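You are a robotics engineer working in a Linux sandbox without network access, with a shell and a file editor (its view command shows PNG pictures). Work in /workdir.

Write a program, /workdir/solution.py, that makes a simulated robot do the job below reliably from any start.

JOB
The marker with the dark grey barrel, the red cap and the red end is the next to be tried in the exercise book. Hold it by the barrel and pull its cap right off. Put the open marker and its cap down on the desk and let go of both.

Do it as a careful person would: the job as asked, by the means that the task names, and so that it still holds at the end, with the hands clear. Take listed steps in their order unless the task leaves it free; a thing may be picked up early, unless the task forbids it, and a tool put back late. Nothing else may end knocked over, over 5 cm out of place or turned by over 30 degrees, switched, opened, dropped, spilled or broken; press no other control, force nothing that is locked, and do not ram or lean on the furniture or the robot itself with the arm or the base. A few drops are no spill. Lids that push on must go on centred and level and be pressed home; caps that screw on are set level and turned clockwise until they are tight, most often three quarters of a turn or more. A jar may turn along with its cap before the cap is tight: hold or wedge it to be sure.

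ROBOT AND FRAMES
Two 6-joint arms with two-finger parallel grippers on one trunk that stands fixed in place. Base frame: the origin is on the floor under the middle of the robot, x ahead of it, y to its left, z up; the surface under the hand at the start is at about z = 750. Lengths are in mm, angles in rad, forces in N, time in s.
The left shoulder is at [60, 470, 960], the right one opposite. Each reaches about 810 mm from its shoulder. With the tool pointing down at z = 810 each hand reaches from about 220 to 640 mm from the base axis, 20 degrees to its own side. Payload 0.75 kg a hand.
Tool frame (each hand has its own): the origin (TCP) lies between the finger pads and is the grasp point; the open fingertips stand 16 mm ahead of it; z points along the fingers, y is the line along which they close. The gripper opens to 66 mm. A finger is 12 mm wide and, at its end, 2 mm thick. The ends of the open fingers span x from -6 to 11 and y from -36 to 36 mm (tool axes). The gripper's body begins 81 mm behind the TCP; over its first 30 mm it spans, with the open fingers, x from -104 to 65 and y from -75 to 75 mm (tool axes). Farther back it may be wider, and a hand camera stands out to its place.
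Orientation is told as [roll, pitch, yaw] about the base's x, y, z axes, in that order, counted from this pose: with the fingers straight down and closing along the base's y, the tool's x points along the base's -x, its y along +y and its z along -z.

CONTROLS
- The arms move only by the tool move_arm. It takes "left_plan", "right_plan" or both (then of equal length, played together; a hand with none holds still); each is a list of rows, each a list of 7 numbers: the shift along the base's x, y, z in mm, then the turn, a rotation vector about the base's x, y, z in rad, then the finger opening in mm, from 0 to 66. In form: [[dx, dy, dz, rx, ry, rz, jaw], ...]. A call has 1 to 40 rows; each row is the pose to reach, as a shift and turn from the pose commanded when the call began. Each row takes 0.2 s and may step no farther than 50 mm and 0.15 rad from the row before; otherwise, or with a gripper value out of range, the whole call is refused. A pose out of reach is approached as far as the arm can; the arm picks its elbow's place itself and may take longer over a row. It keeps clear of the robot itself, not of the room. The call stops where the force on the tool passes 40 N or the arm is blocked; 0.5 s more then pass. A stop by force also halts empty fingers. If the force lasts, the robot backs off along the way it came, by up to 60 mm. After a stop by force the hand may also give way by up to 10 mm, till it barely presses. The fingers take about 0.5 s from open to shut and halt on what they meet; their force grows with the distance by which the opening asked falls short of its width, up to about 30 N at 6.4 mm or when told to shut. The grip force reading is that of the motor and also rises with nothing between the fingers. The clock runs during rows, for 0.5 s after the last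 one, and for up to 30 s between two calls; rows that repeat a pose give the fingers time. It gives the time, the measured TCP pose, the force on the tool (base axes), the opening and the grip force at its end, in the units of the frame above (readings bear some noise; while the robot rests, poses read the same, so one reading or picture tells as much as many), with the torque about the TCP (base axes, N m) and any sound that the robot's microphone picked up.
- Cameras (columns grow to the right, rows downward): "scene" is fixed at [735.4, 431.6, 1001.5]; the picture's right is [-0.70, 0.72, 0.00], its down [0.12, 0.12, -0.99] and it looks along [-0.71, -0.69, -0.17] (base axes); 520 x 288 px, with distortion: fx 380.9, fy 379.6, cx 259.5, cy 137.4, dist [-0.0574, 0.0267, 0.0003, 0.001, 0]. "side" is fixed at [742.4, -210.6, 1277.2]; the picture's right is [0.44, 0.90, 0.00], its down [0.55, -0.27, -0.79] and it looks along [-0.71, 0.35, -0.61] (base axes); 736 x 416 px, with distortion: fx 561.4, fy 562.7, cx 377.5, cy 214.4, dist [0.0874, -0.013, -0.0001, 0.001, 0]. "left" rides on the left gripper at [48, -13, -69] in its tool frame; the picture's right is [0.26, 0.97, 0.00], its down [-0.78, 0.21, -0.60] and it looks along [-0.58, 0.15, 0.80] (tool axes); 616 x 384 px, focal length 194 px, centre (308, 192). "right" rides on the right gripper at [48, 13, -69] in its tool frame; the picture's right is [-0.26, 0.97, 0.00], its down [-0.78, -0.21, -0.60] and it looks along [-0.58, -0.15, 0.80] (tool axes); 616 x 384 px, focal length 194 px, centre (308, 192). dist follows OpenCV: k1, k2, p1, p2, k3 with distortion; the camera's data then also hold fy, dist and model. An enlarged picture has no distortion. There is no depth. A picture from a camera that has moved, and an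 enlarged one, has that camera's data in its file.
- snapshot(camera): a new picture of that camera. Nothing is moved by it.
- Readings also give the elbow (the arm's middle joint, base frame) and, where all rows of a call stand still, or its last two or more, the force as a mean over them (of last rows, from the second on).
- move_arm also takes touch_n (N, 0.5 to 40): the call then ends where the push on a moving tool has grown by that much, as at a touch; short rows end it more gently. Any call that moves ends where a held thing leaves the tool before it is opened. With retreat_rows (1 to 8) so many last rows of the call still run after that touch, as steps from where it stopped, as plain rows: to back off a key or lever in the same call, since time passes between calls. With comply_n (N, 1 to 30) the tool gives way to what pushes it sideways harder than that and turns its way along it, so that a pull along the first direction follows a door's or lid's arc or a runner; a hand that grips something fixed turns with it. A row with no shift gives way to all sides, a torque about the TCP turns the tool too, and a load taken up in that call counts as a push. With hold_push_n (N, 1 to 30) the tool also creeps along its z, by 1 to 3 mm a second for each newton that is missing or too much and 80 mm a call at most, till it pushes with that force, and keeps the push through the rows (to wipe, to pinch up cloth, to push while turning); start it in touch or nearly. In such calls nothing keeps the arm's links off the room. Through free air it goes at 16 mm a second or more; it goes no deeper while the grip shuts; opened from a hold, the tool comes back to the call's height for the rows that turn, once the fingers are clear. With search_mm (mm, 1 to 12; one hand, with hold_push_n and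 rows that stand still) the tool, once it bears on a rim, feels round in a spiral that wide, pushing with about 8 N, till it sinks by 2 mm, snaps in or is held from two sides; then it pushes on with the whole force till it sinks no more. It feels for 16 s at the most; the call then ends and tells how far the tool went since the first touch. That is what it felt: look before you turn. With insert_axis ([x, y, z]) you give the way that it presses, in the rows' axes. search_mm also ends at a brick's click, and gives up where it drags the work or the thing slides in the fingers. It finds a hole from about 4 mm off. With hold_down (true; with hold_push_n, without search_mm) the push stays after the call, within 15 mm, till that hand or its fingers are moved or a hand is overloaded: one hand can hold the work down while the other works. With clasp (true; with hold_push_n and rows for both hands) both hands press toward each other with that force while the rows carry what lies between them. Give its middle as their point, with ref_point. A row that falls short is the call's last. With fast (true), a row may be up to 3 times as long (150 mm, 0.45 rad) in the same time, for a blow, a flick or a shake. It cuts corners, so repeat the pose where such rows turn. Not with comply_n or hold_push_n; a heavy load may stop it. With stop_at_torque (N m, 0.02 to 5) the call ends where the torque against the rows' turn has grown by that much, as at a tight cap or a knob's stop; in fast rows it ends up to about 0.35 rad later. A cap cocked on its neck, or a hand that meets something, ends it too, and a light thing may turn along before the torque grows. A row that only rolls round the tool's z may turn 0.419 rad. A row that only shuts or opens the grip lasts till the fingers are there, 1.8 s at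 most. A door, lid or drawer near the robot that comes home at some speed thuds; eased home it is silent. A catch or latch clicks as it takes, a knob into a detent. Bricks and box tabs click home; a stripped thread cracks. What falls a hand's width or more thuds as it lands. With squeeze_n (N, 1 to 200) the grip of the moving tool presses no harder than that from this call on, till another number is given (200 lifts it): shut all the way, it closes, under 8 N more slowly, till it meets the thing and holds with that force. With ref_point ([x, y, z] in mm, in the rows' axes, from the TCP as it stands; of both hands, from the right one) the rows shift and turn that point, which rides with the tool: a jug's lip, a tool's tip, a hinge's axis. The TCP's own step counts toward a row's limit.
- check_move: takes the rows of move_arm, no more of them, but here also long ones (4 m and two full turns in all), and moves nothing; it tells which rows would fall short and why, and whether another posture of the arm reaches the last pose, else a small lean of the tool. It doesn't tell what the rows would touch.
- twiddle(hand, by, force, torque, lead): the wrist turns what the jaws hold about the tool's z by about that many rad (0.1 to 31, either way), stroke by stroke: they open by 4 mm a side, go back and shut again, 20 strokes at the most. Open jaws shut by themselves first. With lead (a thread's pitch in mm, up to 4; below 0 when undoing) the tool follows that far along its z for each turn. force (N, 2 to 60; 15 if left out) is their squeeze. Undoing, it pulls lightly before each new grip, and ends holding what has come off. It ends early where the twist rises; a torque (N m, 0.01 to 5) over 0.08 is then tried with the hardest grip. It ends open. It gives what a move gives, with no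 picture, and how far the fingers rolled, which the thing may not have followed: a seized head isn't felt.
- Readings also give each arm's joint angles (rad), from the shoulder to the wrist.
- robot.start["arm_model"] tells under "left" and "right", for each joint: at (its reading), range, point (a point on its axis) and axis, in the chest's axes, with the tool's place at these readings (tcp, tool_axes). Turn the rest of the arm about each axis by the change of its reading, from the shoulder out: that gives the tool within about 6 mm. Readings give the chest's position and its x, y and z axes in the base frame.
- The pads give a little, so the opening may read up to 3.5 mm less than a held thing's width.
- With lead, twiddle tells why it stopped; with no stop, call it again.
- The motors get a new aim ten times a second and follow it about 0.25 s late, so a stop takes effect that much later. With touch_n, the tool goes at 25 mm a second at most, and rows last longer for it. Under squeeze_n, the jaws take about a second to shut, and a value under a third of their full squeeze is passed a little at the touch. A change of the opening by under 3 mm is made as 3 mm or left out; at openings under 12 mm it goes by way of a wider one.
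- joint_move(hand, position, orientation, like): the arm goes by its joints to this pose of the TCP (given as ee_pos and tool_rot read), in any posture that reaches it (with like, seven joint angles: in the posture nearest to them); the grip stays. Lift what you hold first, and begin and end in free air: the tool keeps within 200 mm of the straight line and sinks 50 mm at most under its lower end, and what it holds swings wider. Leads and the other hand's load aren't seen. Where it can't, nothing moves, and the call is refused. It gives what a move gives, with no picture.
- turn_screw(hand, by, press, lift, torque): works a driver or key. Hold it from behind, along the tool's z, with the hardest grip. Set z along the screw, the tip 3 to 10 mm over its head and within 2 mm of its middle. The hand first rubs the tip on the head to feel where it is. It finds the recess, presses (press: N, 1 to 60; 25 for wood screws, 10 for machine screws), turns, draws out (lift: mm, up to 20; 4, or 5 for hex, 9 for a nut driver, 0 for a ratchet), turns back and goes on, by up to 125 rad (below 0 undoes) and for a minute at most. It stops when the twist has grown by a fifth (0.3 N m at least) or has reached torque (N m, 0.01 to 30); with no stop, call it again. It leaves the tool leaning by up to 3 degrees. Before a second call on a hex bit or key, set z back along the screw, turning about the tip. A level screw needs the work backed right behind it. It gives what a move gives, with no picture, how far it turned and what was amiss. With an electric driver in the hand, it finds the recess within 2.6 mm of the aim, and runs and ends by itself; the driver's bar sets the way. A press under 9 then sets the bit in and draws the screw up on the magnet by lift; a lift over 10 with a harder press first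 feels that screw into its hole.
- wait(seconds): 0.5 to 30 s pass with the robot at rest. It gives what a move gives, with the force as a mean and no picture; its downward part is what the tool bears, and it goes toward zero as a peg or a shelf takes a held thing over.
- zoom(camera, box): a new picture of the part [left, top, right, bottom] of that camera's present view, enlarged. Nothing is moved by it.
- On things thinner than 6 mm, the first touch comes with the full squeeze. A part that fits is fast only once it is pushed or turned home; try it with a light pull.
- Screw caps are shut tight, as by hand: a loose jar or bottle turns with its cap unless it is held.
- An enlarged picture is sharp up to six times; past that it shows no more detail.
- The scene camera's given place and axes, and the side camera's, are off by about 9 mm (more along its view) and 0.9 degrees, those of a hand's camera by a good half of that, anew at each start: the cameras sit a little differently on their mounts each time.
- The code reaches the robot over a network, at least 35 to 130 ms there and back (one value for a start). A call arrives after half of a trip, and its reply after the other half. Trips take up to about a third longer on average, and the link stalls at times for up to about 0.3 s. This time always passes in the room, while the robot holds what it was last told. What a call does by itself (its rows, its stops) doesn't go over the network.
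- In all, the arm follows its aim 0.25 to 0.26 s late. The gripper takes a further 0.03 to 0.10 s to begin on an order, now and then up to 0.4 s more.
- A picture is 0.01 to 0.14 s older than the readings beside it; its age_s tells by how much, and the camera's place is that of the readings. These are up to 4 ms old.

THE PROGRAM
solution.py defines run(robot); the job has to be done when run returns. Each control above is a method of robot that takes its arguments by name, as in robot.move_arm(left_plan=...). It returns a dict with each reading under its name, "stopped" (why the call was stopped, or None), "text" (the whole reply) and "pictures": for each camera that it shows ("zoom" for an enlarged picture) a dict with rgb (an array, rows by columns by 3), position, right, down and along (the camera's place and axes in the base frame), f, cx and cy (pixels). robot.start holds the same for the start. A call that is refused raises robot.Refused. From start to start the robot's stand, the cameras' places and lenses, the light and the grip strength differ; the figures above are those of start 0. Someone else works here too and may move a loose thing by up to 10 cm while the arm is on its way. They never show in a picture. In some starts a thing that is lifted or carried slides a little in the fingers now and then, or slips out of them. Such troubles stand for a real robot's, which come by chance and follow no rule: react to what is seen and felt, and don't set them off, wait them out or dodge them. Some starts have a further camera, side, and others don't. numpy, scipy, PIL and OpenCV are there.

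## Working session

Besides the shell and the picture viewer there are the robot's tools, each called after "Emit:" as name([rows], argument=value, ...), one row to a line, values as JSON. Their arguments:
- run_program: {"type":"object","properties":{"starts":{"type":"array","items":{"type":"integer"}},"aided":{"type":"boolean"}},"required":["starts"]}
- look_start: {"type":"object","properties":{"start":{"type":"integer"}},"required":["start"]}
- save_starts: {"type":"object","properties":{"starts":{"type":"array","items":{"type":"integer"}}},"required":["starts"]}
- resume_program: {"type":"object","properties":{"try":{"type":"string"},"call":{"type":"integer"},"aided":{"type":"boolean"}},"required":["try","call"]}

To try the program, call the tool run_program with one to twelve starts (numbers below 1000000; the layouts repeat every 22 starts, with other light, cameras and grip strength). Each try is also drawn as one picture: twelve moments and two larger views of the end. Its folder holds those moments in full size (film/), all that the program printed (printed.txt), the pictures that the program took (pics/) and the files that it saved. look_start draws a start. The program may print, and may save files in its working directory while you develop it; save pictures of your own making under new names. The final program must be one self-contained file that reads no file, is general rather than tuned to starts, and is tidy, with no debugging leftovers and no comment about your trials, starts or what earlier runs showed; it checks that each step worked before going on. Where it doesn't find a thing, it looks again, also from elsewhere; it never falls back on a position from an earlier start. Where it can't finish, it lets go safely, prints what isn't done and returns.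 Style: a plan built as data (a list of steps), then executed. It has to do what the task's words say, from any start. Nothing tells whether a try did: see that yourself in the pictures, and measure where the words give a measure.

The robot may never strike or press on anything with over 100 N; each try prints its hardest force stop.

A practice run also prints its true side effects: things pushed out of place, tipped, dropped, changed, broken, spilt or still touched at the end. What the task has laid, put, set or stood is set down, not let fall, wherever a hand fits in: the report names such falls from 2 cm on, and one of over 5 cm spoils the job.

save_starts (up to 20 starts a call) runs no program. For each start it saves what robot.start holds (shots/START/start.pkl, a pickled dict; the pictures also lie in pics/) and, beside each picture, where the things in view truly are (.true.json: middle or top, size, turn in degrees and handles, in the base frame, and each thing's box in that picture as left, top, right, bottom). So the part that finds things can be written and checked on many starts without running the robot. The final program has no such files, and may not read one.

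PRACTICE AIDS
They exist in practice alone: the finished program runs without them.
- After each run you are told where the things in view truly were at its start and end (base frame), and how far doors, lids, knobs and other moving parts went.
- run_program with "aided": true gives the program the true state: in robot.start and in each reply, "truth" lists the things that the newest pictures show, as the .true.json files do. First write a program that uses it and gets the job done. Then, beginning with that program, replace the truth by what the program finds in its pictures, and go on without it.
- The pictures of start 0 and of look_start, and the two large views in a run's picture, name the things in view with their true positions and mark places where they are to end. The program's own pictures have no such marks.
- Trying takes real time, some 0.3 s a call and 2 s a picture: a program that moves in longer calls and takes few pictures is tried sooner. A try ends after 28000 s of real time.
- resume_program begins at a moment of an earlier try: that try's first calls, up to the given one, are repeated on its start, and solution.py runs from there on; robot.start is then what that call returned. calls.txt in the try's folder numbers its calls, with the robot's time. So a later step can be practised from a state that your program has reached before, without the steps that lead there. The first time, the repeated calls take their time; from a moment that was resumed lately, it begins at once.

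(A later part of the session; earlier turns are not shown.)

Emit:
run_program(starts=[1], aided=true)

```text
start 1: the program ran to its end; ended at 34 s after 63 calls; force stops 0; side effects: red permanent marker is still touched; picture: runs/004_start1/film.png
truly, at the start (base frame, mm): red permanent marker middle [338.0, -17.0, 758.0], turned -90.0 degrees; red permanent marker cap middle [345.0, 38.0, 759.0], turned -89.0 degrees; scale tare key middle [473.0, 285.0, 766.0], slid to -0.0 (shut 0.0, open 2.0); exercise book's left page middle [539.0, 49.0, 754.0], its own corners [[427.0, 104.0, 753.0], [444.0, -33.0, 752.0], [652.0, -6.0, 752.0], [635.0, 130.0, 756.0]], 100% lying open; exercise book cover middle [540.0, 47.0, 752.0], turned to 0.0 degrees (shut 180.0, open 0.0); exercise book's right page middle [557.0, -90.0, 754.0], its own corners [[444.0, -35.0, 752.0], [461.0, -171.0, 754.0], [670.0, -145.0, 753.0], [652.0, -8.0, 752.0]], 100% lying open; exercise book middle [557.0, -91.0, 752.0], turned -83.0 degrees; desk scale middle [556.0, 330.0, 759.0], turned -98.0 degrees; scale power key middle [488.0, 396.0, 766.0], slid to -0.0 (shut 0.0, open 2.0); game controller middle [662.0, -287.0, 768.0], turned -90.0 degrees; charging pad middle [450.0, -535.0, 754.0], turned -90.0 degrees
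truly, at the end (base frame, mm): red permanent marker middle [328.0, -51.0, 774.0], turned 76.0 degrees; red permanent marker cap middle [333.0, 4.0, 773.0], turned 77.0 degrees; exercise book's left page middle [539.0, 49.0, 754.0], its own corners [[427.0, 104.0, 753.0], [444.0, -33.0, 752.0], [652.0, -6.0, 752.0], [635.0, 130.0, 756.0]], 100% lying open; exercise book cover middle [540.0, 47.0, 752.0], turned to 0.0 degrees (shut 180.0, open 0.0); exercise book middle [557.0, -91.0, 752.0], turned -83.0 degrees; exercise book's right page middle [557.0, -90.0, 754.0], its own corners [[444.0, -35.0, 752.0], [461.0, -171.0, 754.0], [670.0, -145.0, 753.0], [652.0, -8.0, 752.0]], 100% lying open; scale tare key middle [473.0, 285.0, 766.0], slid to -0.0 (shut 0.0, open 2.0); desk scale middle [556.0, 330.0, 759.0], turned -98.0 degrees; scale power key middle [488.0, 396.0, 766.0], slid to -0.0 (shut 0.0, open 2.0); game controller middle [662.0, -287.0, 768.0], turned -90.0 degrees
truly, parts that move: scale tare key slides from 0 (shut) to 2 (open) mm: -0 at the start, -0 to -0 on the way, -0 at the end; exercise book cover turns from 180 (shut) to 0 (open) degrees: 0 at the start, 0 to 0 on the way, 0 at the end; scale power key slides from 0 (shut) to 2 (open) mm: -0 at the start, -0 to -0 on the way, -0 at the end
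2] w 13.7 24.4
      truth [('marker', [331.0, -21.0, 772.0], 91, 149.0), ('er cap', [337.0, 34.0, 772.0], 91, 149.0)]
pull t 27.5 stop None []
    left [341.2, 40.4, 809.3] [0.023, 0.248, 1.445] F [11.9, -16.6, -5.7] w 0.0 18.7
    right [334.1, -35.5, 788.7] [0.002, 0.262, -1.677] F [9.9, 16.2, -8.6] w 13.4 23.7
      truth [('marker', [331.0, -23.0, 772.0], 92, 88.0), ('er cap', [337.0, 32.0, 771.0], 92, 88.0)]
pull t 28.3 stop None []
    left [341.7, 44.2, 810.4] [0.021, 0.246, 1.443] F [12.3, -16.7, -5.9] w 0.0 18.8
    right [333.2, -40.1, 788.7] [0.0, 0.262, -1.677] F [9.8, 16.7, -7.5] w 13.4 23.8
      truth [('marker', [330.0, -27.0, 772.0], 92, 84.0), ('er cap', [336.0, 28.0, 771.0], 92, 84.0)]
pull t 29.1 stop None []
    left [342.4, 48.6, 810.8] [0.023, 0.246, 1.443] F [11.7, -16.4, -6.2] w 0.0 18.9
    right [332.8, -44.7, 789.2] [0.0, 0.262, -1.679] F [10.2, 15.5, -7.9] w 13.4 24.1
      truth [('marker', [330.0, -32.0, 773.0], 92, 82.0), ('er cap', [335.0, 24.0, 772.0], 92, 82.0)]
pull t 29.9 stop None []
    left [343.1, 52.2, 810.6] [0.023, 0.246, 1.445] F [12.3, -15.1, -5.5] w 0.0 19.0
    right [332.5, -48.0, 789.4] [0.0, 0.262, -1.677] F [10.6, 16.3, -7.1] w 13.4 23.6
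      truth [('marker', [329.0, -35.0, 773.0], 92, 81.0), ('er cap', [335.0, 20.0, 772.0], 92, 81.0)]
pull t 30.8 stop None []
    left [343.7, 56.6, 810.3] [0.023, 0.246, 1.443] F [11.7, -15.7, -5.3] w 0.0 18.7
    right [332.0, -51.7, 790.2] [0.0, 0.262, -1.677] F [10.8, 14.9, -6.6] w 13.4 23.3
      truth [('marker', [329.0, -39.0, 773.0], 92, 80.0), ('er cap', [334.0, 16.0, 773.0], 92, 80.0)]
pull t 31.6 stop None []
    left [343.9, 60.0, 811.5] [0.023, 0.247, 1.443] F [12.0, -16.0, -5.1] w 0.0 18.9
    right [331.8, -55.9, 790.7] [0.0, 0.264, -1.677] F [10.3, 14.8, -7.0] w 13.4 24.1
      truth [('marker', [329.0, -43.0, 774.0], 92, 80.0), ('er cap', [334.0, 12.0, 774.0], 92, 80.0)]
pull t 32.4 stop None []
    left [344.3, 63.5, 811.0] [0.023, 0.247, 1.443] F [11.3, -15.6, -5.5] w 0.0 18.6
    right [331.9, -60.1, 790.5] [0.0, 0.264, -1.677] F [9.3, 14.6, -6.7] w 13.4 24.0
      truth [('marker', [329.0, -47.0, 774.0], 92, 79.0), ('er cap', [334.0, 8.0, 774.0], 92, 79.0)]
pull t 33.2 stop None []
    left [344.8, 67.7, 811.5] [0.023, 0.247, 1.445] F [12.1, -15.5, -4.8] w 0.0 19.0
    right [330.8, -63.8, 790.3] [0.0, 0.262, -1.677] F [11.0, 15.6, -7.0] w 13.4 24.0
      truth [('marker', [328.0, -51.0, 774.0], 92, 77.0), ('er cap', [333.0, 4.0, 773.0], 92, 77.0)]
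```

```bash
cd /workdir; sed -n 19,78p runs/004_start1/printed.txt | grep -v '^down' | cut -c1-130; cat > dev/mont.py <<'EOF'
import sys,cv2,glob,numpy as np
# usage: mont.py dir cols scale idx...
d=sys.argv[1];cols=int(sys.argv[2]);sc=float(sys.argv[3])
ims=[]
for k in sys.argv[4:]:
    for f in sorted(glob.glob(f'{d}/pics/{k}*.png')):
        im=cv2.resize(cv2.imread(f),(int(616*sc),int(384*sc)),interpolation=cv2.INTER_AREA)
        cv2.putText(im,f.split('/')[-1][:-4],(4,14),0,.45,(0,255,255),1);ims.append(im)
while len(ims)%cols: ims.append(ims[0]*0)
cv2.imwrite('/tmp/a.png',np.vstack([np.hstack(ims[i:i+cols]) for i in range(0,len(ims),cols)]))
EOF
ls runs/004_start1/pics/*.png | xargs -n1 basename | tr '\n' ' '; python3 dev/mont.py runs/004_start1 3 0.7 003 009 012 015 020 021 035 036 037
```

```text
low t 12.0 stop None []
    left [343.3, 46.2, 792.9] [0.006, 0.253, 1.45] F [-9.7, 13.1, 4.3] w 36.1 0.1
    right [332.4, -42.2, 791.7] [-0.003, 0.248, -1.698] F [-7.1, -12.2, 5.1] w 36.1 0.3
low t 12.8 stop None []
    left [348.3, 43.6, 791.9] [0.002, 0.258, 1.449] F [-11.3, 18.3, 3.0] w 36.1 0.1
    right [335.7, -38.9, 791.1] [-0.007, 0.26, -1.712] F [-11.8, -19.2, 4.0] w 36.1 0.1
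low t 13.5 stop None []
    left [348.9, 43.6, 792.1] [0.004, 0.258, 1.455] F [-6.6, 16.5, 3.3] w 36.1 0.2
    right [337.5, -38.4, 790.8] [-0.002, 0.259, -1.705] F [-7.3, -17.7, 3.2] w 36.1 0.0
    right [337.2, -37.5, 789.5] [0.002, 0.26, -1.702] F [-9.3, -18.7, 6.0] w 36.1 0.2
    right [336.5, -36.3, 786.0] [0.004, 0.262, -1.695] F [-9.3, -17.2, 7.0] w 36.1 0.0
    right [334.9, -34.8, 781.2] [0.004, 0.262, -1.688] F [-9.0, -14.1, 4.1] w 36.1 0.0
    right [335.3, -33.0, 779.4] [0.007, 0.267, -1.686] F [-6.6, -10.1, 5.3] w 36.1 0.1
    right [335.8, -32.7, 775.5] [0.009, 0.269, -1.686] F [-5.2, -9.4, 6.0] w 36.1 0.1
    right [335.9, -32.3, 772.4] [0.009, 0.271, -1.686] F [-5.8, -6.9, 5.0] w 36.1 0.0
    right [336.3, -31.6, 772.3] [0.012, 0.274, -1.677] F [-2.6, -6.1, 11.7] w 36.1 0.6
    right [336.6, -31.2, 772.3] [0.014, 0.277, -1.674] F [-5.0, -9.3, 17.2] w 36.4 1.2
    right [336.8, -31.0, 772.1] [0.016, 0.279, -1.672] F [-8.0, -17.2, 22.4] w 36.7 1.9
    right [337.1, -30.5, 772.2] [0.017, 0.281, -1.669] F [-6.5, -13.3, 26.3] w 37.0 3.0
up t 22.2 stop None []
    right [337.1, -30.2, 772.3] [0.014, 0.283, -1.675] F [-7.4, -11.7, 11.6] w 36.4 1.2
touch t 23.3 stop stopped in row 3 (left hand): the force on the tool changed by as much as was asked; the commanded pose now lies
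    left [342.3, 37.7, 790.7] [0.007, 0.264, 1.443] F [-3.2, 4.6, -1.8] w 36.1 0.0
time: 23.3
left_ee_pos: [342.3, 37.7, 790.7]
left_tool_rot: [0.007, 0.264, 1.443]
left_wrist_force: [-3.2, 4.6, -1.8]
left_torque: [-0.31, -0.25, 0.09]
left_width: 36.1
left_grip_force: 0.0
left_joint angles: [0.92, 0.675, 0.0, 1.511, 0.271, 0.787, 2.185]
left_elbow: [202.1, 284.0, 1157.1]
right_ee_
close t 24.5 stop None []
    right [336.9, -30.1, 772.5] [0.014, 0.283, -1.675] F [0.3, 0.3, 0.3] w 13.7 23.8
      truth [('marker', [333.0, -17.0, 758.0], 90, 180.0), ('er cap', [339.0, 39.0, 759.0], 90, 179.0)]
close t 25.5 stop None []
    left [342.6, 37.4, 791.1] [0.007, 0.264, 1.443] F [-6.7, 9.7, -1.5] w 0.0 18.5
      truth [('marker', [333.0, -17.0, 758.0], 90, 180.0), ('er cap', [339.0, 39.0, 759.0], 90, 179.0)]
lift t 26.7 stop None []
    left [339.9, 40.3, 806.2] [0.026, 0.244, 1.447] F [0.4, 1.2, -8.4] w 0.0 18.8
    right [334.4, -34.2, 786.6] [0.002, 0.264, -1.677] F [4.2, 4.4, -9.2] w 13.7 24.4
      truth [('marker', [331.0, -21.0, 772.0], 91, 149.0), ('er cap', [337.0, 34.0, 772.0], 91, 149.0)]
pull t 27.5 stop None []
    left [341.2, 40.4, 809.3] [0.023, 0.248, 1.445] F [11.9, -16.6, -5.7] w 0.0 18.7
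    right [334.1, -35.5, 788.7] [0.002, 0.262, -1.677] F [9.9, 16.2, -8.6] w 13.4 23.7
      truth [('marker', [331.0, -23.0, 772.0], 92, 88.0), ('er cap', [337.0, 32.0, 771.0], 92, 88.0)]
pull t 28.3 stop None []
    left [341.7, 44.2, 810.4] [0.021, 0.246, 1.443] F [12.3, -16.7, -5.9] w 0.0 18.8
    right [333.2, -40.1, 788.7] [0.0, 0.262, -1.677] F [9.8, 16.7, -7.5] w 13.4 23.8
000_left.png 000_right.png 000_scene.png 000_side.png 003_left.png 004_right.png 007_left.png 008_right.png 010_left.png 011_right.png 013_left.png 014_right.png 016_left.png 017_right.png 022_left.png 023_right.png 024_side.png 039_left.png 040_right.png 041_side.png 043_right.png 045_left.png 047_side.png 049_right.png 051_right.png 054_right.png 056_right.png 058_right.png 060_right.png 062_right.png 064_right.png 065_left.png 066_right.png 068_side.png 069_scene.png 
```

View /tmp/a.png

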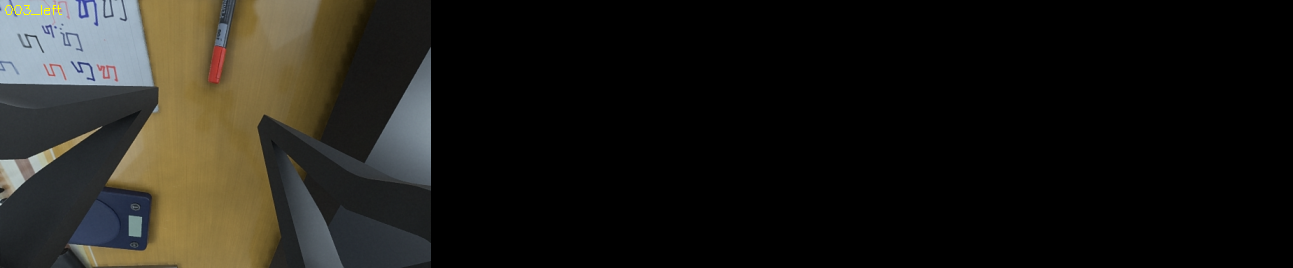

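```bash
cd /workdir; python3 dev/mont.py runs/004_start1 3 0.75 010 011 016 017 022 023 024 040 041 043 045 047
```

```text
(no output)
```

View /tmp/a.png

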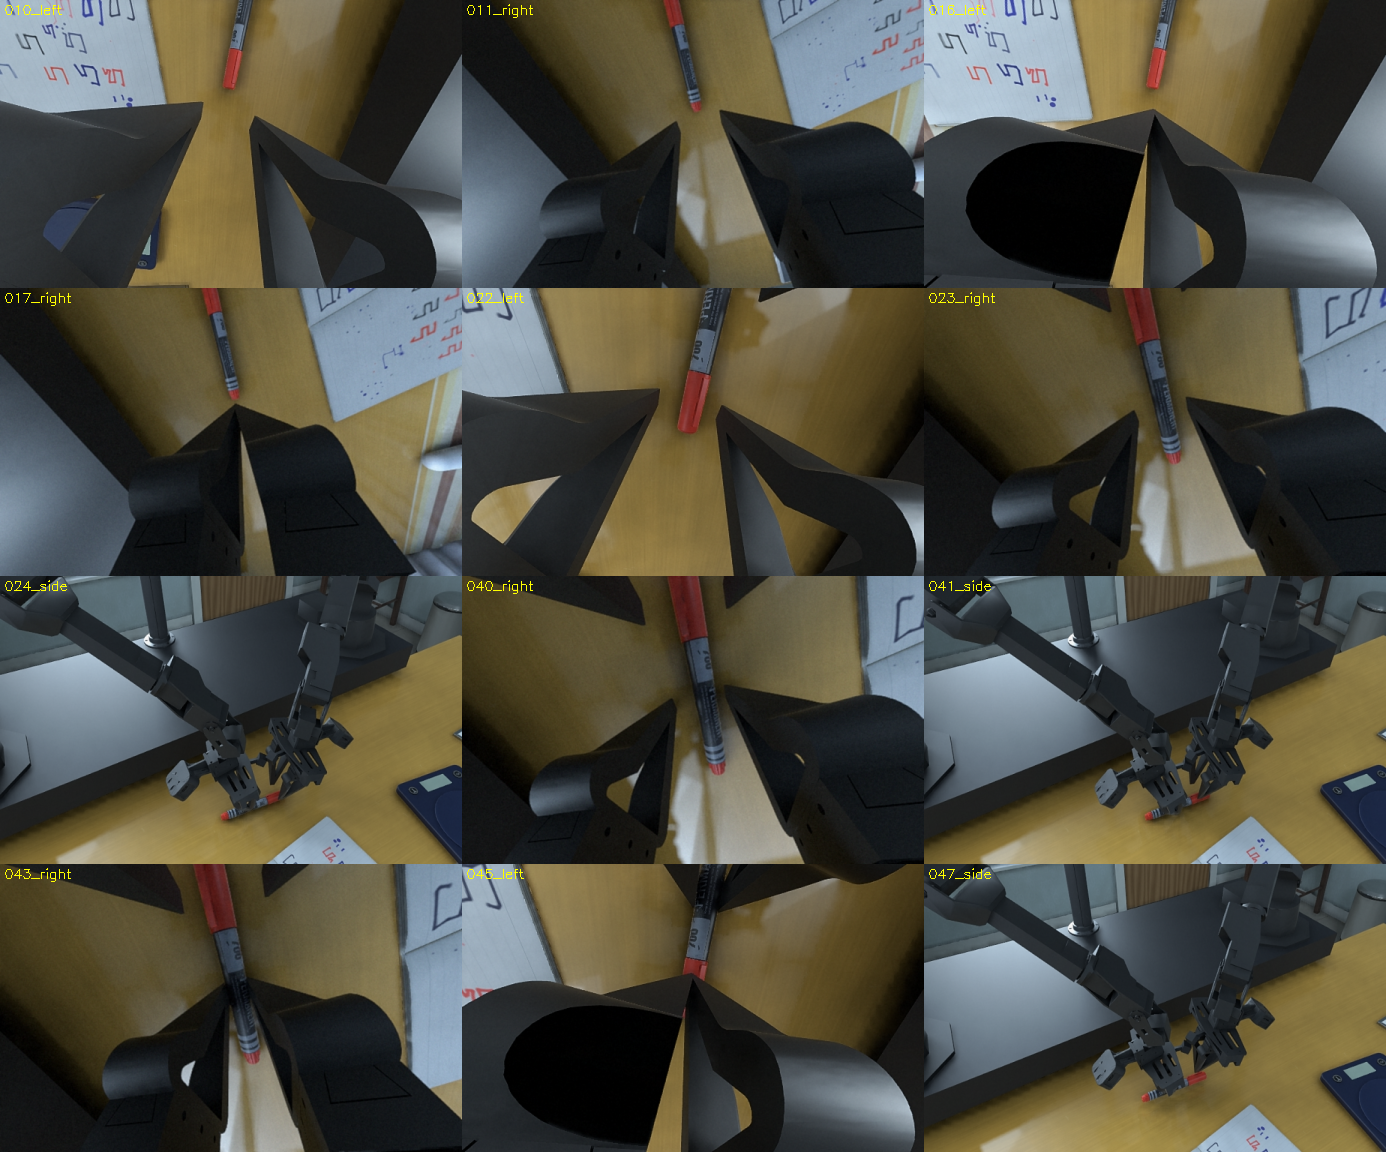

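```bash
cd /workdir; python3 -c "
import pickle
L=pickle.load(open('runs/004_start1/log.pkl','rb'))
for t,r in L:
    if t=='touch': print(r['stopped']); print([k for k in r])
"
cat > dev/col.py <<'EOF'
import pickle,json,numpy as np,cv2
np.set_printoptions(precision=2,suppress=True,linewidth=200)
def proj(p,X):
    d=np.asarray(X,float)-p['position'];c=np.array([d@p['right'],d@p['down'],d@p['along']]).T.reshape(-1,3)
    K=np.array([[p['f'],0,p['cx']],[0,p.get('fy',p['f']),p['cy']],[0,0,1]])
    return cv2.projectPoints(c,np.zeros(3),np.zeros(3),K,np.array(p.get('dist',np.zeros(5))))[0].reshape(-1,2)
caps=[];desks=[]
for i in range(40):
    s=pickle.load(open(f'shots/{i}/start.pkl','rb'))
    for c,p in s['pictures'].items():
        T={t['name']:t for t in json.load(open(f'shots/{i}/pics/000_{c}.true.json'))['things']}
        t=T.get('red permanent marker cap')
        if not t or 'box' not in t: continue
        b=t['box'];im=p['rgb'];hsv=cv2.cvtColor(im.astype(np.float32)/255,cv2.COLOR_RGB2HSV)
        hsv[...,0]=(hsv[...,0]+180)%360-180
        x,y=(b[0]+b[2])//2,(b[1]+b[3])//2
        if not(3<x<im.shape[1]-3 and 3<y<im.shape[0]-3): continue
        v=np.median(hsv[y-1:y+2,x-1:x+2].reshape(-1,3),0)
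        ring=hsv[max(0,b[1]-15):b[3]+15,max(0,b[0]-15):b[2]+15].reshape(-1,3)
        ring=ring[(ring[:,1]>.3)&(ring[:,0]>15)]
        if v[1]>.3: caps.append(v)
        if len(ring): desks.append(np.median(ring,0))
for n,a in(('cap',caps),('desk',desks)):
    print(n,len(a));print(np.percentile(a,[0,3,25,50,75,97,100],axis=0).T)
EOF
python3 dev/col.py; python3 -c "
import cv2,numpy as np
a=[cv2.imread('/workdir/runs/004_start1/pics/'+f+'.png') for f in ['010_left','011_right']]
cv2.imwrite('/tmp/a.png',np.hstack([cv2.resize(cv2.convertScaleAbs(a[0][115:205,240:380],alpha=1.8),None,fx=4,fy=4,interpolation=cv2.INTER_CUBIC),cv2.resize(cv2.convertScaleAbs(a[1][120:210,250:390],alpha=1.8),None,fx=4,fy=4,interpolation=cv2.INTER_CUBIC)]))"
```

```text
stopped in row 3 (left hand): the force on the tool changed by as much as was asked; the commanded pose now lies on the row's line, as far along as the tool got
['stopped', 'text', 'time', 'left_ee_pos', 'left_tool_rot', 'left_wrist_force', 'left_torque', 'left_width', 'left_grip_force', 'left_joint angles', 'left_elbow', 'right_ee_pos', 'right_tool_rot', 'right_wrist_force', 'right_torque', 'right_width', 'right_grip_force', 'right_joint angles', 'right_elbow', "left joints allow a turn about the tool's z of", 'chest position', 'chest axes', 'stopped in row 3 (left hand)', 'truth']
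cap 144
[[-3.83 -0.51  2.29  3.29  3.83  5.28  8.67]
 [ 0.49  0.54  0.63  0.67  0.7   0.74  0.77]
 [ 0.38  0.44  0.57  0.68  0.79  0.93  0.98]]
desk 144
[[30.38 36.   39.95 41.56 43.65 46.79 48.57]
 [ 0.33  0.35  0.44  0.49  0.53  0.59  0.62]
 [ 0.25  0.38  0.49  0.57  0.64  0.73  0.84]]
```

View /tmp/a.png

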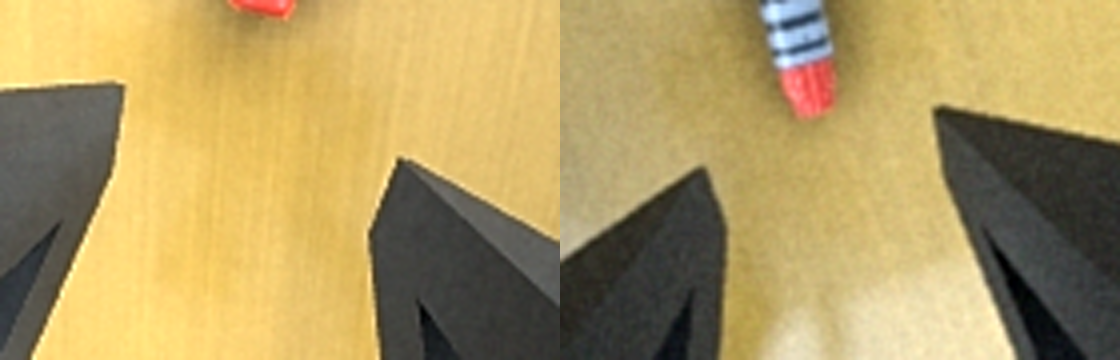

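```bash
cd /workdir; cat > dev/vis.py <<'EOF'
import cv2
import numpy as np
from scipy.ndimage import map_coordinates
from scipy.spatial.transform import Rotation

DESK_Z = 750.0
AXIS_Z = DESK_Z + 8.0
UP = np.array([0.0, 0.0, 1.0])
TOOL_DOWN = np.diag([-1.0, 1.0, -1.0])
CAP_TO_END = 113.0


def unit(v):
    return v / np.linalg.norm(v)


def tool_pose(reading, hand):
    turn = Rotation.from_euler("xyz", reading[hand + "_tool_rot"]).as_matrix()
    return np.array(reading[hand + "_ee_pos"], float), turn @ TOOL_DOWN


class View:
    def __init__(self, picture, shift=0.0):
        self.rgb = np.asarray(picture["rgb"])
        self.position = np.asarray(picture["position"], float) + shift
        self.axes = np.array([picture[k] for k in ("right", "down", "along")], float)
        self.matrix = np.array([[picture["f"], 0, picture["cx"]],
                                [0, picture.get("fy", picture["f"]), picture["cy"]], [0, 0, 1.0]])
        self.dist = np.asarray(picture.get("dist", np.zeros(5)), float)
        smooth = cv2.GaussianBlur(self.rgb.astype(np.float32) / 255, (0, 0), 0.6)
        hue, self.sat, self.val = cv2.split(cv2.cvtColor(smooth, cv2.COLOR_RGB2HSV))
        self.hue = (hue + 180) % 360 - 180
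        self.red = (np.abs(self.hue) < 17) & (self.sat > 0.42) & (self.val > 0.16)
        self.wood = (self.hue > 22) & (self.hue < 62) & (self.sat > 0.12)

    def pixels(self, points):
        local = (np.reshape(points, (-1, 3)) - self.position) @ self.axes.T
        local[:, 2] = np.maximum(local[:, 2], 1e-3)
        return cv2.projectPoints(local, np.zeros(3), np.zeros(3), self.matrix, self.dist)[0][:, 0]

    def rays(self, pixels):
        flat = cv2.undistortPoints(np.reshape(pixels, (-1, 1, 2)).astype(float), self.matrix, self.dist)[:, 0]
        return np.column_stack([flat, np.ones(len(flat))]) @ self.axes


def wedge(first, second, radius=10):
    y, x = np.mgrid[-radius:radius + 1, -radius:radius + 1]
    angle = np.degrees(np.arctan2(y, x)) % 360
    disc = (np.hypot(x, y) <= radius) / (np.hypot(x, y) + 2)
    inside = disc * ((angle > first + 6) & (angle < second - 6))
    around = (angle - second) % 360
    gap = 360 - (second - first)
    sides = [disc * ((around > a) & (around <= b)) for a, b in ((8, gap / 3), (gap / 3, 2 * gap / 3), (2 * gap / 3, gap - 8))]
    return [(k / k.sum()).astype(np.float32) for k in [inside] + sides]


TIP_WEDGES = {"left": ((97, 174), (28, 110)), "right": ((70, 150), (8, 83))}


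def tip_scores(view, hand):
    bright = np.log(view.rgb[..., 0].astype(np.float32) + 12)
    maps = []
    for angles in TIP_WEDGES[hand]:
        inside, *sides = [cv2.filter2D(bright, -1, k) for k in wedge(*angles)]
        maps.append(np.min(sides, axis=0) - inside)
    return maps


def camera_shift(hand, shots, tip=(6, 16)):
    best, span = np.zeros(3), 0
    maps = [tip_scores(v, hand) for v, _ in shots]
    for reach, step in ((27, 1.0), (1.5, 0.25)):
        ticks = np.arange(-reach, reach + step / 2, step)
        grid = best + np.stack(np.meshgrid(ticks, ticks, ticks), -1).reshape(-1, 3)
        total = []
        for (view, reading), scores in zip(shots, maps):
            tcp, axes = tool_pose(reading, hand)
            for side, score in zip((-1, 1), scores):
                corner = np.array([tip[0], side * reading[hand + "_width"] / 2, tip[1]])
                local = (tcp + (corner - grid) @ axes.T - view.position) @ view.axes.T
                px = local @ view.matrix.T / local[:, 2:]
                total.append(np.clip(map_coordinates(score, [px[:, 1], px[:, 0]], order=1), -0.2, 2))
        total = np.mean(total, 0) + np.min(total, 0)
        best = grid[np.argmax(total)]
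    return best, total.max() / 2
EOF
cat > dev/t1.py <<'EOF'
import sys;sys.path.insert(0,'dev')
from vis import *
import pickle
np.set_printoptions(precision=1,suppress=True,linewidth=200)
ims=[];S={'left':[],'right':[]}
for i in range(40):
    s=pickle.load(open(f'shots/{i}/start.pkl','rb'))
    for h in ('left','right'):
        v=View(s['pictures'][h]);b,q=camera_shift(h,[(v,s)])
        S[h].append([*b,q*10])
        tcp,ax=tool_pose(s,h);v2=View(s['pictures'][h],ax@b)
        im=v.rgb.copy()
        for sd in(-1,1):
          for x in (6,-6):
            p=v2.pixels(tcp+ax@[x,sd*33,16])[0];cv2.circle(im,(int(round(p[0])),int(round(p[1]))),2,(0,255,0) if x>0 else (255,0,255),1)
        if i<18: ims.append(im[100:230,190:426])
for h in S:
    a=np.array(S[h]);print(h,a.mean(0),np.median(a,0),a.std(0),a.min(0),a.max(0))
cv2.imwrite('/tmp/a.png',np.vstack([np.hstack(ims[i:i+6]) for i in range(0,36,6)])[...,::-1])
L=pickle.load(open('runs/004_start1/log.pkl','rb'))
for t,r in L:
    if t.startswith('snap') and t.split()[1] in S and r['state'][t.split()[1]+'_width']>25:
        h=t.split()[1];print(t,*camera_shift(h,[(View(r['pictures'][h]),r['state'])]))
print(S['left'][1],S['right'][1]);print(list(r))
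EOF
python3 dev/t1.py | sed 's/np.float64//g'
```

```text
left [-2.7  2.1 -0.   8.6] [-3.   2.1  0.2  9. ] [5.1 2.7 9.4 2.1] [-10.8  -2.8 -27.5   3.8] [ 9.8  9.  24.5 11.9]
right [-2.4 -0.  -1.5  9. ] [-1.5  0.  -1.8  9.1] [4.2 3.  5.4 1.1] [-12.8  -4.2 -11.5   4.6] [ 4.2  9.  10.2 11.5]
snap left 66 [-9.8  5.2  7. ] 0.7753874
snap right 66 [ 1.  -5.  -5.8] 0.9438266
snap left 45 [-9.8  5.2  7. ] 0.82800114
snap right 45 [ 0.8 -5.2 -5. ] 0.9416224
snap left 30 [-9.5  5.2  6.8] 0.7611455
snap right 30 [-0.2 -5.5 -2.8] 0.87380815
snap left None [-9.5  5.2  7.2] 0.66180706
snap right None [ 0.2 -5.  -4.5] 0.7870858
snap left None [-9.   5.2  7.2] 0.6222918
snap right None [ 2.5 -5.8 25.2] 0.5316483
[(-9.0), (5.5), (7.75), np.float32(10.826497)] [(1.5), (-4.25), (-6.25), np.float32(9.59654)]
['stopped', 'text', 'taken', 'truth', 'pictures', 'state']
```

View /tmp/a.png

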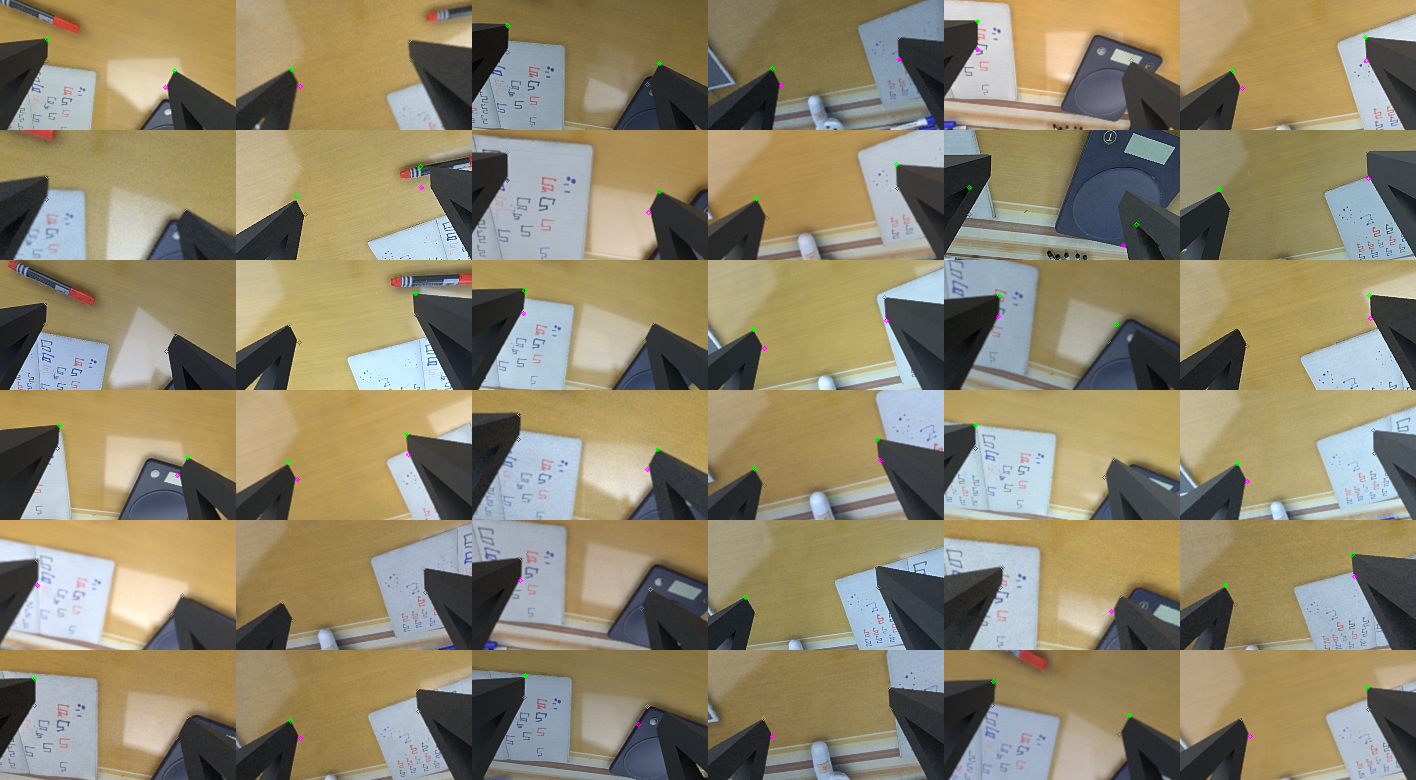

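```bash
cd /workdir; cat > dev/prog.py <<'EOF'
"""Uncap the red marker with two hands and lay both parts on the desk."""
from dataclasses import dataclass

import cv2
import numpy as np
from scipy.ndimage import map_coordinates
from scipy.spatial.transform import Rotation

HANDS = ("left", "right")
UP = np.array([0.0, 0.0, 1.0])
STILL = np.zeros(3)
TOOL_DOWN = np.diag([-1.0, 1.0, -1.0])
DESK_Z = 750.0
AXIS_Z = DESK_Z + 8.0

CAP_LENGTH = 42.0
END_AT = -113.0
BARREL_GRIP_AT = -76.0
CAP_GRIP_AT = 0.0

LEAN = np.radians(22)
PINCH = np.array([0.0, 0.0, 10.5])
TIP_CORNER = (6.0, 16.0)
TIP_WEDGES = {"left": ((97, 174), (28, 110)), "right": ((70, 150), (8, 83))}
READY_JAW = 38.0
HIGH, LOW = 105.0, 24.0


class StepFailed(Exception):
    pass


def unit(v):
    return v / np.linalg.norm(v)


def level(v):
    return np.array([v[0], v[1], 0.0])


def tool_pose(reading, hand):
    turn = Rotation.from_euler("xyz", reading[hand + "_tool_rot"]).as_matrix()
    return np.array(reading[hand + "_ee_pos"], float), turn @ TOOL_DOWN


def leaning(inward):
    x = np.cos(LEAN) * inward + np.sin(LEAN) * UP
    z = np.sin(LEAN) * inward - np.cos(LEAN) * UP
    return np.column_stack([x, np.cross(z, x), z])


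@dataclass
class Spot:
    centre: np.ndarray
    axis: np.ndarray
    length: float
    width: float
    area: float
    cut: bool


@dataclass
class Marker:
    cap: np.ndarray
    axis: np.ndarray
    score: float = 1.0

    def at(self, along):
        return self.cap + along * self.axis


class View:
    def __init__(self, picture):
        self.rgb = np.asarray(picture["rgb"])
        self.position = np.array(picture["position"], float)
        self.axes = np.array([picture[k] for k in ("right", "down", "along")], float)
        self.matrix = np.array([[picture["f"], 0, picture["cx"]],
                                [0, picture.get("fy", picture["f"]), picture["cy"]], [0, 0, 1.0]])
        self.dist = np.asarray(picture.get("dist", np.zeros(5)), float)
        smooth = cv2.GaussianBlur(self.rgb.astype(np.float32) / 255, (0, 0), 0.6)
        hue, self.sat, self.val = cv2.split(cv2.cvtColor(smooth, cv2.COLOR_RGB2HSV))
        hue = (hue + 180) % 360 - 180
        self.red = (np.abs(hue) < 17) & (self.sat > 0.42) & (self.val > 0.16)
        self.wood = (hue > 22) & (hue < 62) & (self.sat > 0.2)

    def pixels(self, points):
        local = (np.reshape(points, (-1, 3)) - self.position) @ self.axes.T
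        local[:, 2] = np.maximum(local[:, 2], 1e-3)
        return cv2.projectPoints(local, STILL, STILL, self.matrix, self.dist)[0][:, 0]

    def sample(self, layer, points):
        px = np.clip(self.pixels(points), -1e4, 1e4)
        return map_coordinates(layer.astype(np.float32), [px[:, 1], px[:, 0]], order=1, cval=np.nan)

    def red_spots(self, z):
        count, labels, stats, _ = cv2.connectedComponentsWithStats(self.red.astype(np.uint8))
        rows, cols = self.red.shape
        spots = []
        for k in range(1, count):
            x, y, w, h, area = stats[k]
            if area < 4:
                continue
            px = np.argwhere(labels[y:y + h, x:x + w] == k)[:, ::-1] + (x, y)
            flat = cv2.undistortPoints(px[:, None].astype(float), self.matrix, self.dist)[:, 0]
            rays = np.column_stack([flat, np.ones(len(flat))]) @ self.axes
            if rays[:, 2].max() > -0.08:
                continue
            depth = (z - self.position[2]) / rays[:, 2]
            points = self.position + rays * depth[:, None]
            centre = np.average(points, axis=0, weights=depth ** 3)
            spread, axes = np.linalg.eigh(np.cov(points[:, :2].T, aweights=depth ** 3))
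            width, length = np.sqrt(12 * np.maximum(spread, 0))
            facing = np.sum(depth ** 2 / np.linalg.norm(rays, axis=1)) / self.matrix[0, 0] ** 2
            cut = x == 0 or y == 0 or x + w == cols or y + h == rows
            spots.append(Spot(centre, level(axes[:, 1]), length, width, facing, cut))
        return spots


def share(values):
    return 0.0 if np.isnan(values).mean() > 0.5 else float(np.nanmean(values))


def find_capped(view, z=AXIS_Z):
    spots = view.red_spots(z)
    best = None
    for cap in (s for s in spots if 200 < s.area < 1300 and not s.cut):
        for end in (s for s in spots if 25 < s.area < 0.65 * cap.area and not s.cut):
            scale = np.linalg.norm(cap.centre - end.centre) / -END_AT
            if not 0.72 < scale < 1.35:
                continue
            axis = unit(cap.centre - end.centre)

            def line(first, last):
                return cap.centre + np.linspace(first, last, 15)[:, None] * scale * axis

            grey = ~view.red & ~view.wood
            dark = view.val < 0.75 * share(view.sample(view.val, line(-14, 14)))
            score = min(share(view.sample(view.red, line(-14, 14))),
                        share(view.sample(grey, line(-98, -30))),
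                        share(view.sample(dark, line(-85, -48))) + 0.3)
            if score > 0.6 and (best is None or score > best.score):
                best = Marker(view.position + (cap.centre - view.position) / scale, axis, score)
    return best


def find_cap(view, near, z):
    spots = [s for s in view.red_spots(z) if 28 < s.length < 60 and 9 < s.width < 27 and not s.cut
             and np.linalg.norm(level(s.centre - near.cap)) < 45]
    if not spots:
        return None
    cap = max(spots, key=lambda s: s.area)
    return Marker(cap.centre, cap.axis * np.sign(cap.axis @ near.axis))


def wedge_kernels(first, second, radius=10):
    y, x = np.mgrid[-radius:radius + 1, -radius:radius + 1]
    disc = (np.hypot(x, y) <= radius) / (np.hypot(x, y) + 2)
    angle = (np.degrees(np.arctan2(y, x)) - second) % 360
    gap = 360 - (second - first)
    sectors = ((gap + 6, 354), (8, gap / 3), (gap / 3, 2 * gap / 3), (2 * gap / 3, gap - 8))
    kernels = [disc * ((angle > a) & (angle <= b)) for a, b in sectors]
    return [(k / k.sum()).astype(np.float32) for k in kernels]


class Mount:
    def __init__(self, hand):
        self.hand = hand
        ticks = np.arange(-25.0, 25.5)
        self.shifts = np.stack(np.meshgrid(ticks, ticks, ticks), -1).reshape(-1, 3)
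        self.votes = np.zeros((2, len(self.shifts)))
        self.count = 0
        self.shift, self.quality = STILL, 0.0

    def learn(self, view, reading):
        tcp, axes = tool_pose(reading, self.hand)
        bright = np.log(view.rgb[..., 0].astype(np.float32) + 12)
        for k, side in enumerate((-1, 1)):
            inside, *around = [cv2.filter2D(bright, -1, w) for w in wedge_kernels(*TIP_WEDGES[self.hand][k])]
            corner = np.array([TIP_CORNER[0], side * reading[self.hand + "_width"] / 2, TIP_CORNER[1]])
            px = (tcp + (corner - self.shifts) @ axes.T - view.position) @ view.axes.T @ view.matrix.T
            score = map_coordinates(np.min(around, axis=0) - inside, (px[:, 1::-1] / px[:, 2:]).T, order=1)
            self.votes[k] += np.clip(score, 0, 1.2)
        self.count += 1
        total = (self.votes.mean(0) + self.votes.min(0)) / (2 * self.count)
        self.quality = total.max()
        self.shift = self.shifts[total > 0.97 * self.quality].mean(0) if self.quality > 0 else STILL


class Rig:
    def __init__(self, robot):
        self.robot = robot
        self.now = robot.start
        self.jaw = {h: 66.0 for h in HANDS}
        self.mounts = {h: Mount(h) for h in HANDS}

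    def axes(self, hand):
        return tool_pose(self.now, hand)[1]

    def pinch(self, hand):
        tcp, axes = tool_pose(self.now, hand)
        return tcp + axes @ PINCH

    def width(self, hand):
        return self.now[hand + "_width"]

    def force(self, hand):
        return np.array(self.now[hand + "_wrist_force"], float)

    def shift(self, shifts, turns=None, step=35.0, rest=0, **options):
        turns = {h: (turns or {}).get(h, STILL) for h in shifts}
        count = max(max(np.linalg.norm(shifts[h]) / step, np.linalg.norm(turns[h]) / 0.13) for h in shifts)
        count = int(np.clip(np.ceil(count), 1, 40 - rest))
        parts = [k / count for k in range(1, count + 1)] + [1.0] * rest
        plans = {h + "_plan": [[*map(float, p * shifts[h]), *map(float, p * turns[h]), self.jaw[h]] for p in parts]
                 for h in shifts}
        self.now = self.robot.move_arm(**plans, **options)
        return self.now["stopped"]

    def way_to(self, hand, point, axes):
        tcp, present = tool_pose(self.now, hand)
        return point - axes @ PINCH - tcp, Rotation.from_matrix(axes @ present.T).as_rotvec()

    def go(self, goals, within=3.0, tries=3, step=35.0):
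        for _ in range(tries):
            ways = {h: self.way_to(h, *goal) for h, goal in goals.items()}
            ways = {h: w for h, w in ways.items() if np.linalg.norm(w[0]) > within or np.linalg.norm(w[1]) > 0.03}
            if not ways:
                return
            if self.shift({h: w[0] for h, w in ways.items()}, {h: w[1] for h, w in ways.items()}, step):
                raise StepFailed("the arm was stopped on its way")

    def set_jaws(self, openings, rest=1):
        self.jaw.update(openings)
        self.shift({h: STILL for h in openings}, rest=rest)

    def touch_down(self, hand, over):
        axes = self.axes(hand)
        free, stalls = [], 0
        for _ in range(30):
            before = self.pinch(hand)
            aside, turn = self.way_to(hand, over, axes)
            self.shift({hand: 0.7 * level(aside) - 4.0 * UP}, {hand: 0.5 * turn})
            sunk, push = before[2] - self.pinch(hand)[2], self.force(hand)[2]
            if sunk > 2.0:
                free.append(push)
                stalls = 0
                continue
            stalls += 1
            if push > (np.median(free) + 5.0 if free else 16.0):
                return push
            if self.pinch(hand)[2] < AXIS_Z - 30:
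                break
        raise StepFailed("the desk was not felt")

    def look(self, camera, picture=None):
        view = View(picture or self.robot.snapshot(camera=camera)["pictures"][camera])
        if camera in HANDS:
            if self.width(camera) > 30:
                self.mounts[camera].learn(view, self.now)
            view.position += self.axes(camera) @ self.mounts[camera].shift
        return view
EOF
cat > dev/t2.py <<'EOF'
import sys;sys.path.insert(0,'dev')
from prog import *
import pickle,json,time
np.set_printoptions(precision=1,suppress=True,linewidth=200)
E={}
class R: pass
for i in range(40):
    r=R();r.start=s=pickle.load(open(f'shots/{i}/start.pkl','rb'))
    T={}
    for c in s['pictures']: T.update({t['name']:t for t in json.load(open(f'shots/{i}/pics/000_{c}.true.json'))['things']})
    c0=np.array(T['red permanent marker cap']['centre']);g=Rig(r);o=[]
    for c,p in s['pictures'].items():
        m=find_capped(g.look(c,p))
        if m: E.setdefault(c,[]).append([*(m.cap-c0),np.degrees(np.arctan2(m.axis[1],m.axis[0]))-82.9,m.score*10]);o.append(c)
    if len(o)<2: print(i,o)
for c,a in E.items():
    a=np.array(a);print(c,len(a),a.mean(0),a.std(0),a.min(0),a.max(0))
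EOF
time python3 dev/t2.py
```

```text
scene 36 [-0.5 -2.3  1.8  0.7 10. ] [17.3 10.5 10.   1.7  0.2] [-26.8 -27.6 -20.2  -3.3   8.7] [37.6 19.2 21.9  4.2 10. ]
right 24 [ 1.2 -2.4 -0.7  0.5 10. ] [14.7  8.1  9.   2.9  0. ] [-25.7 -22.9 -20.1  -5.   10. ] [32.5 11.4 12.4  5.5 10. ]
left 22 [ 5.1 -0.3 -0.8  0.2 10. ] [ 8.8 10.3  9.7  3.1  0. ] [-14.8 -17.2 -15.5  -5.5  10. ] [24.  17.  25.2  4.5 10. ]
side 39 [-2.4  0.1  0.3  0.1 10. ] [7.  6.3 7.2 0.5 0. ] [-17.7 -19.8 -13.1  -0.9  10. ] [15.2  9.7 20.   1.4 10. ]
real	0m8.050s
user	0m14.968s
sys	0m0.445s
```

```bash
cd /workdir; cat > dev/steps.py <<'EOF'


class Job:
    def __init__(self, robot):
        self.rig = Rig(robot)
        self.marker = None
        self.holder = self.puller = None


def find_marker(job):
    rig = job.rig
    found = [find_capped(rig.look(c, p)) for c, p in rig.robot.start["pictures"].items()]
    found = [m for m in found if m]
    if not found:
        raise StepFailed("the marker was not seen")
    cap = np.median([m.cap for m in found], axis=0)
    job.marker = Marker(level(cap) + AXIS_Z * UP, unit(np.median([m.axis for m in found], axis=0)))
    job.holder, job.puller = ("right", "left") if job.marker.axis[1] > 0 else ("left", "right")


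def hover(job):
    m = job.marker
    job.rig.go({job.holder: (m.at(BARREL_GRIP_AT - 10) + HIGH * UP, leaning(m.axis)),
                job.puller: (m.at(70) + HIGH * UP, leaning(-m.axis))}, within=8)
    job.rig.look(job.puller)


def take(job, hand, along, sign, locate):
    rig = job.rig
    m = job.marker
    for _ in range(8):
        seen = locate(rig.look(hand), m)
        if seen is None:
            raise StepFailed("the marker was lost from view")
        m = seen
        goal, axes = m.at(along) + LOW * UP, leaning(sign * m.axis)
        way, turn = rig.way_to(hand, goal, axes)
        print("   see", hand, m.cap, m.axis, "way", way, np.degrees(turn), rig.mounts[hand].shift, rig.mounts[hand].quality)
        if np.linalg.norm(level(way)) < 5 and abs(way[2]) < 10 and abs(turn[2]) < 0.06:
            break
        rig.jaw[hand] = READY_JAW
        rig.go({hand: (goal, axes)})
    push = rig.touch_down(hand, m.at(along))
    rig.shift({hand: 6 * UP})
    seen = locate(rig.look(hand), m)
    print("   down", hand, push, rig.pinch(hand), seen and (rig.pinch(hand) - seen.at(along), seen.axis))
    rig.set_jaws({hand: 0.0}, rest=2)
    if not 10 < rig.width(hand) < 20:
        raise StepFailed("nothing in the fingers")
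    job.marker = m


def grip_barrel(job):
    take(job, job.holder, BARREL_GRIP_AT, 1, lambda v, m: find_capped(v, m.cap[2]) or find_cap(v, m, m.cap[2]))


def grip_cap(job):
    take(job, job.puller, CAP_GRIP_AT, -1, lambda v, m: find_cap(v, m, AXIS_Z))


def pull(job):
    rig = job.rig
    u = job.marker.axis
    rig.look(job.holder), rig.look(job.puller)
    rig.shift({h: 25 * UP for h in HANDS}, step=8)
    rig.look(job.holder), rig.look(job.puller)
    for _ in range(8):
        rig.shift({job.holder: -4 * u, job.puller: 4 * u})
    rig.look(job.holder), rig.look(job.puller), rig.look("side")


def put_down(job):
    rig = job.rig
    for hand in HANDS:
        rig.touch_down(hand, rig.pinch(hand))
        rig.shift({hand: 4 * UP})
    rig.set_jaws({h: 36.0 for h in HANDS}, rest=2)
    rig.look(job.holder), rig.look(job.puller)
    rig.shift({h: 100 * UP for h in HANDS}, step=15)
    rig.look(job.holder), rig.look(job.puller), rig.look("side")


def run(robot):
    job = Job(robot)
    for step in (find_marker, hover, grip_barrel, grip_cap, pull, put_down):
        print("##", step.__name__)
        step(job)
EOF
cat > dev/wrap.py <<'EOF'


_run = run
def run(robot):
    import pickle, traceback
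    np.set_printoptions(precision=1, suppress=True, linewidth=200)
    log = []
    lines = []
    import builtins
    def out(*a):
        lines.append(" ".join(map(str, a)))
    globals()["print"] = out
    class Spy:
        Refused = robot.Refused
        start = robot.start
        def __getattr__(self, name):
            def f(**kw):
                r = getattr(robot, name)(**kw)
                log.append((name, kw, r))
                n = len(log)
                if name in ("move_arm", "joint_move", "wait"):
                    s = f"{n} t{r['time']}"
                    for h in HANDS:
                        if h + "_plan" in kw or name != "move_arm":
                            row = kw.get(h + "_plan", [[0] * 7])[-1]
                            s += f" |{h[0]} d{np.array(row[:3])} p{np.array(r[h+'_ee_pos'])} F{np.array(r[h+'_wrist_force']).round().astype(int)} w{r[h+'_width']}/{r[h+'_grip_force']:.0f}"
                    if r["stopped"]: s += " STOP " + r["stopped"]
                    if "sound" in r["text"] or "heard" in r["text"]: s += " SOUND " + str([l for l in r["text"].split("\n") if "sound" in l or "heard" in l])
                    out(s)
                elif name != "check_move":
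                    out(n, name, kw, [(t["centre"], t.get("tilt")) for t in r.get("truth", []) if t["name"].startswith("red perm")])
                return r
            return f
    try:
        spy = Spy()
        if "_before" in globals(): _before(spy)
        _run(spy)
    except Exception:
        out(traceback.format_exc())
        builtins.print(lines[-1][-300:])
    pickle.dump((robot.start, log), open("log.pkl", "wb"))
    open("log.txt", "w").write("\n".join(lines) + "\n")
    builtins.print("\n".join([l[:150] for l in lines if l.startswith(("!", "Done", "Not"))][-6:]))
EOF
cat dev/prog.py dev/steps.py dev/wrap.py > solution.py
```

```text
(no output)
```

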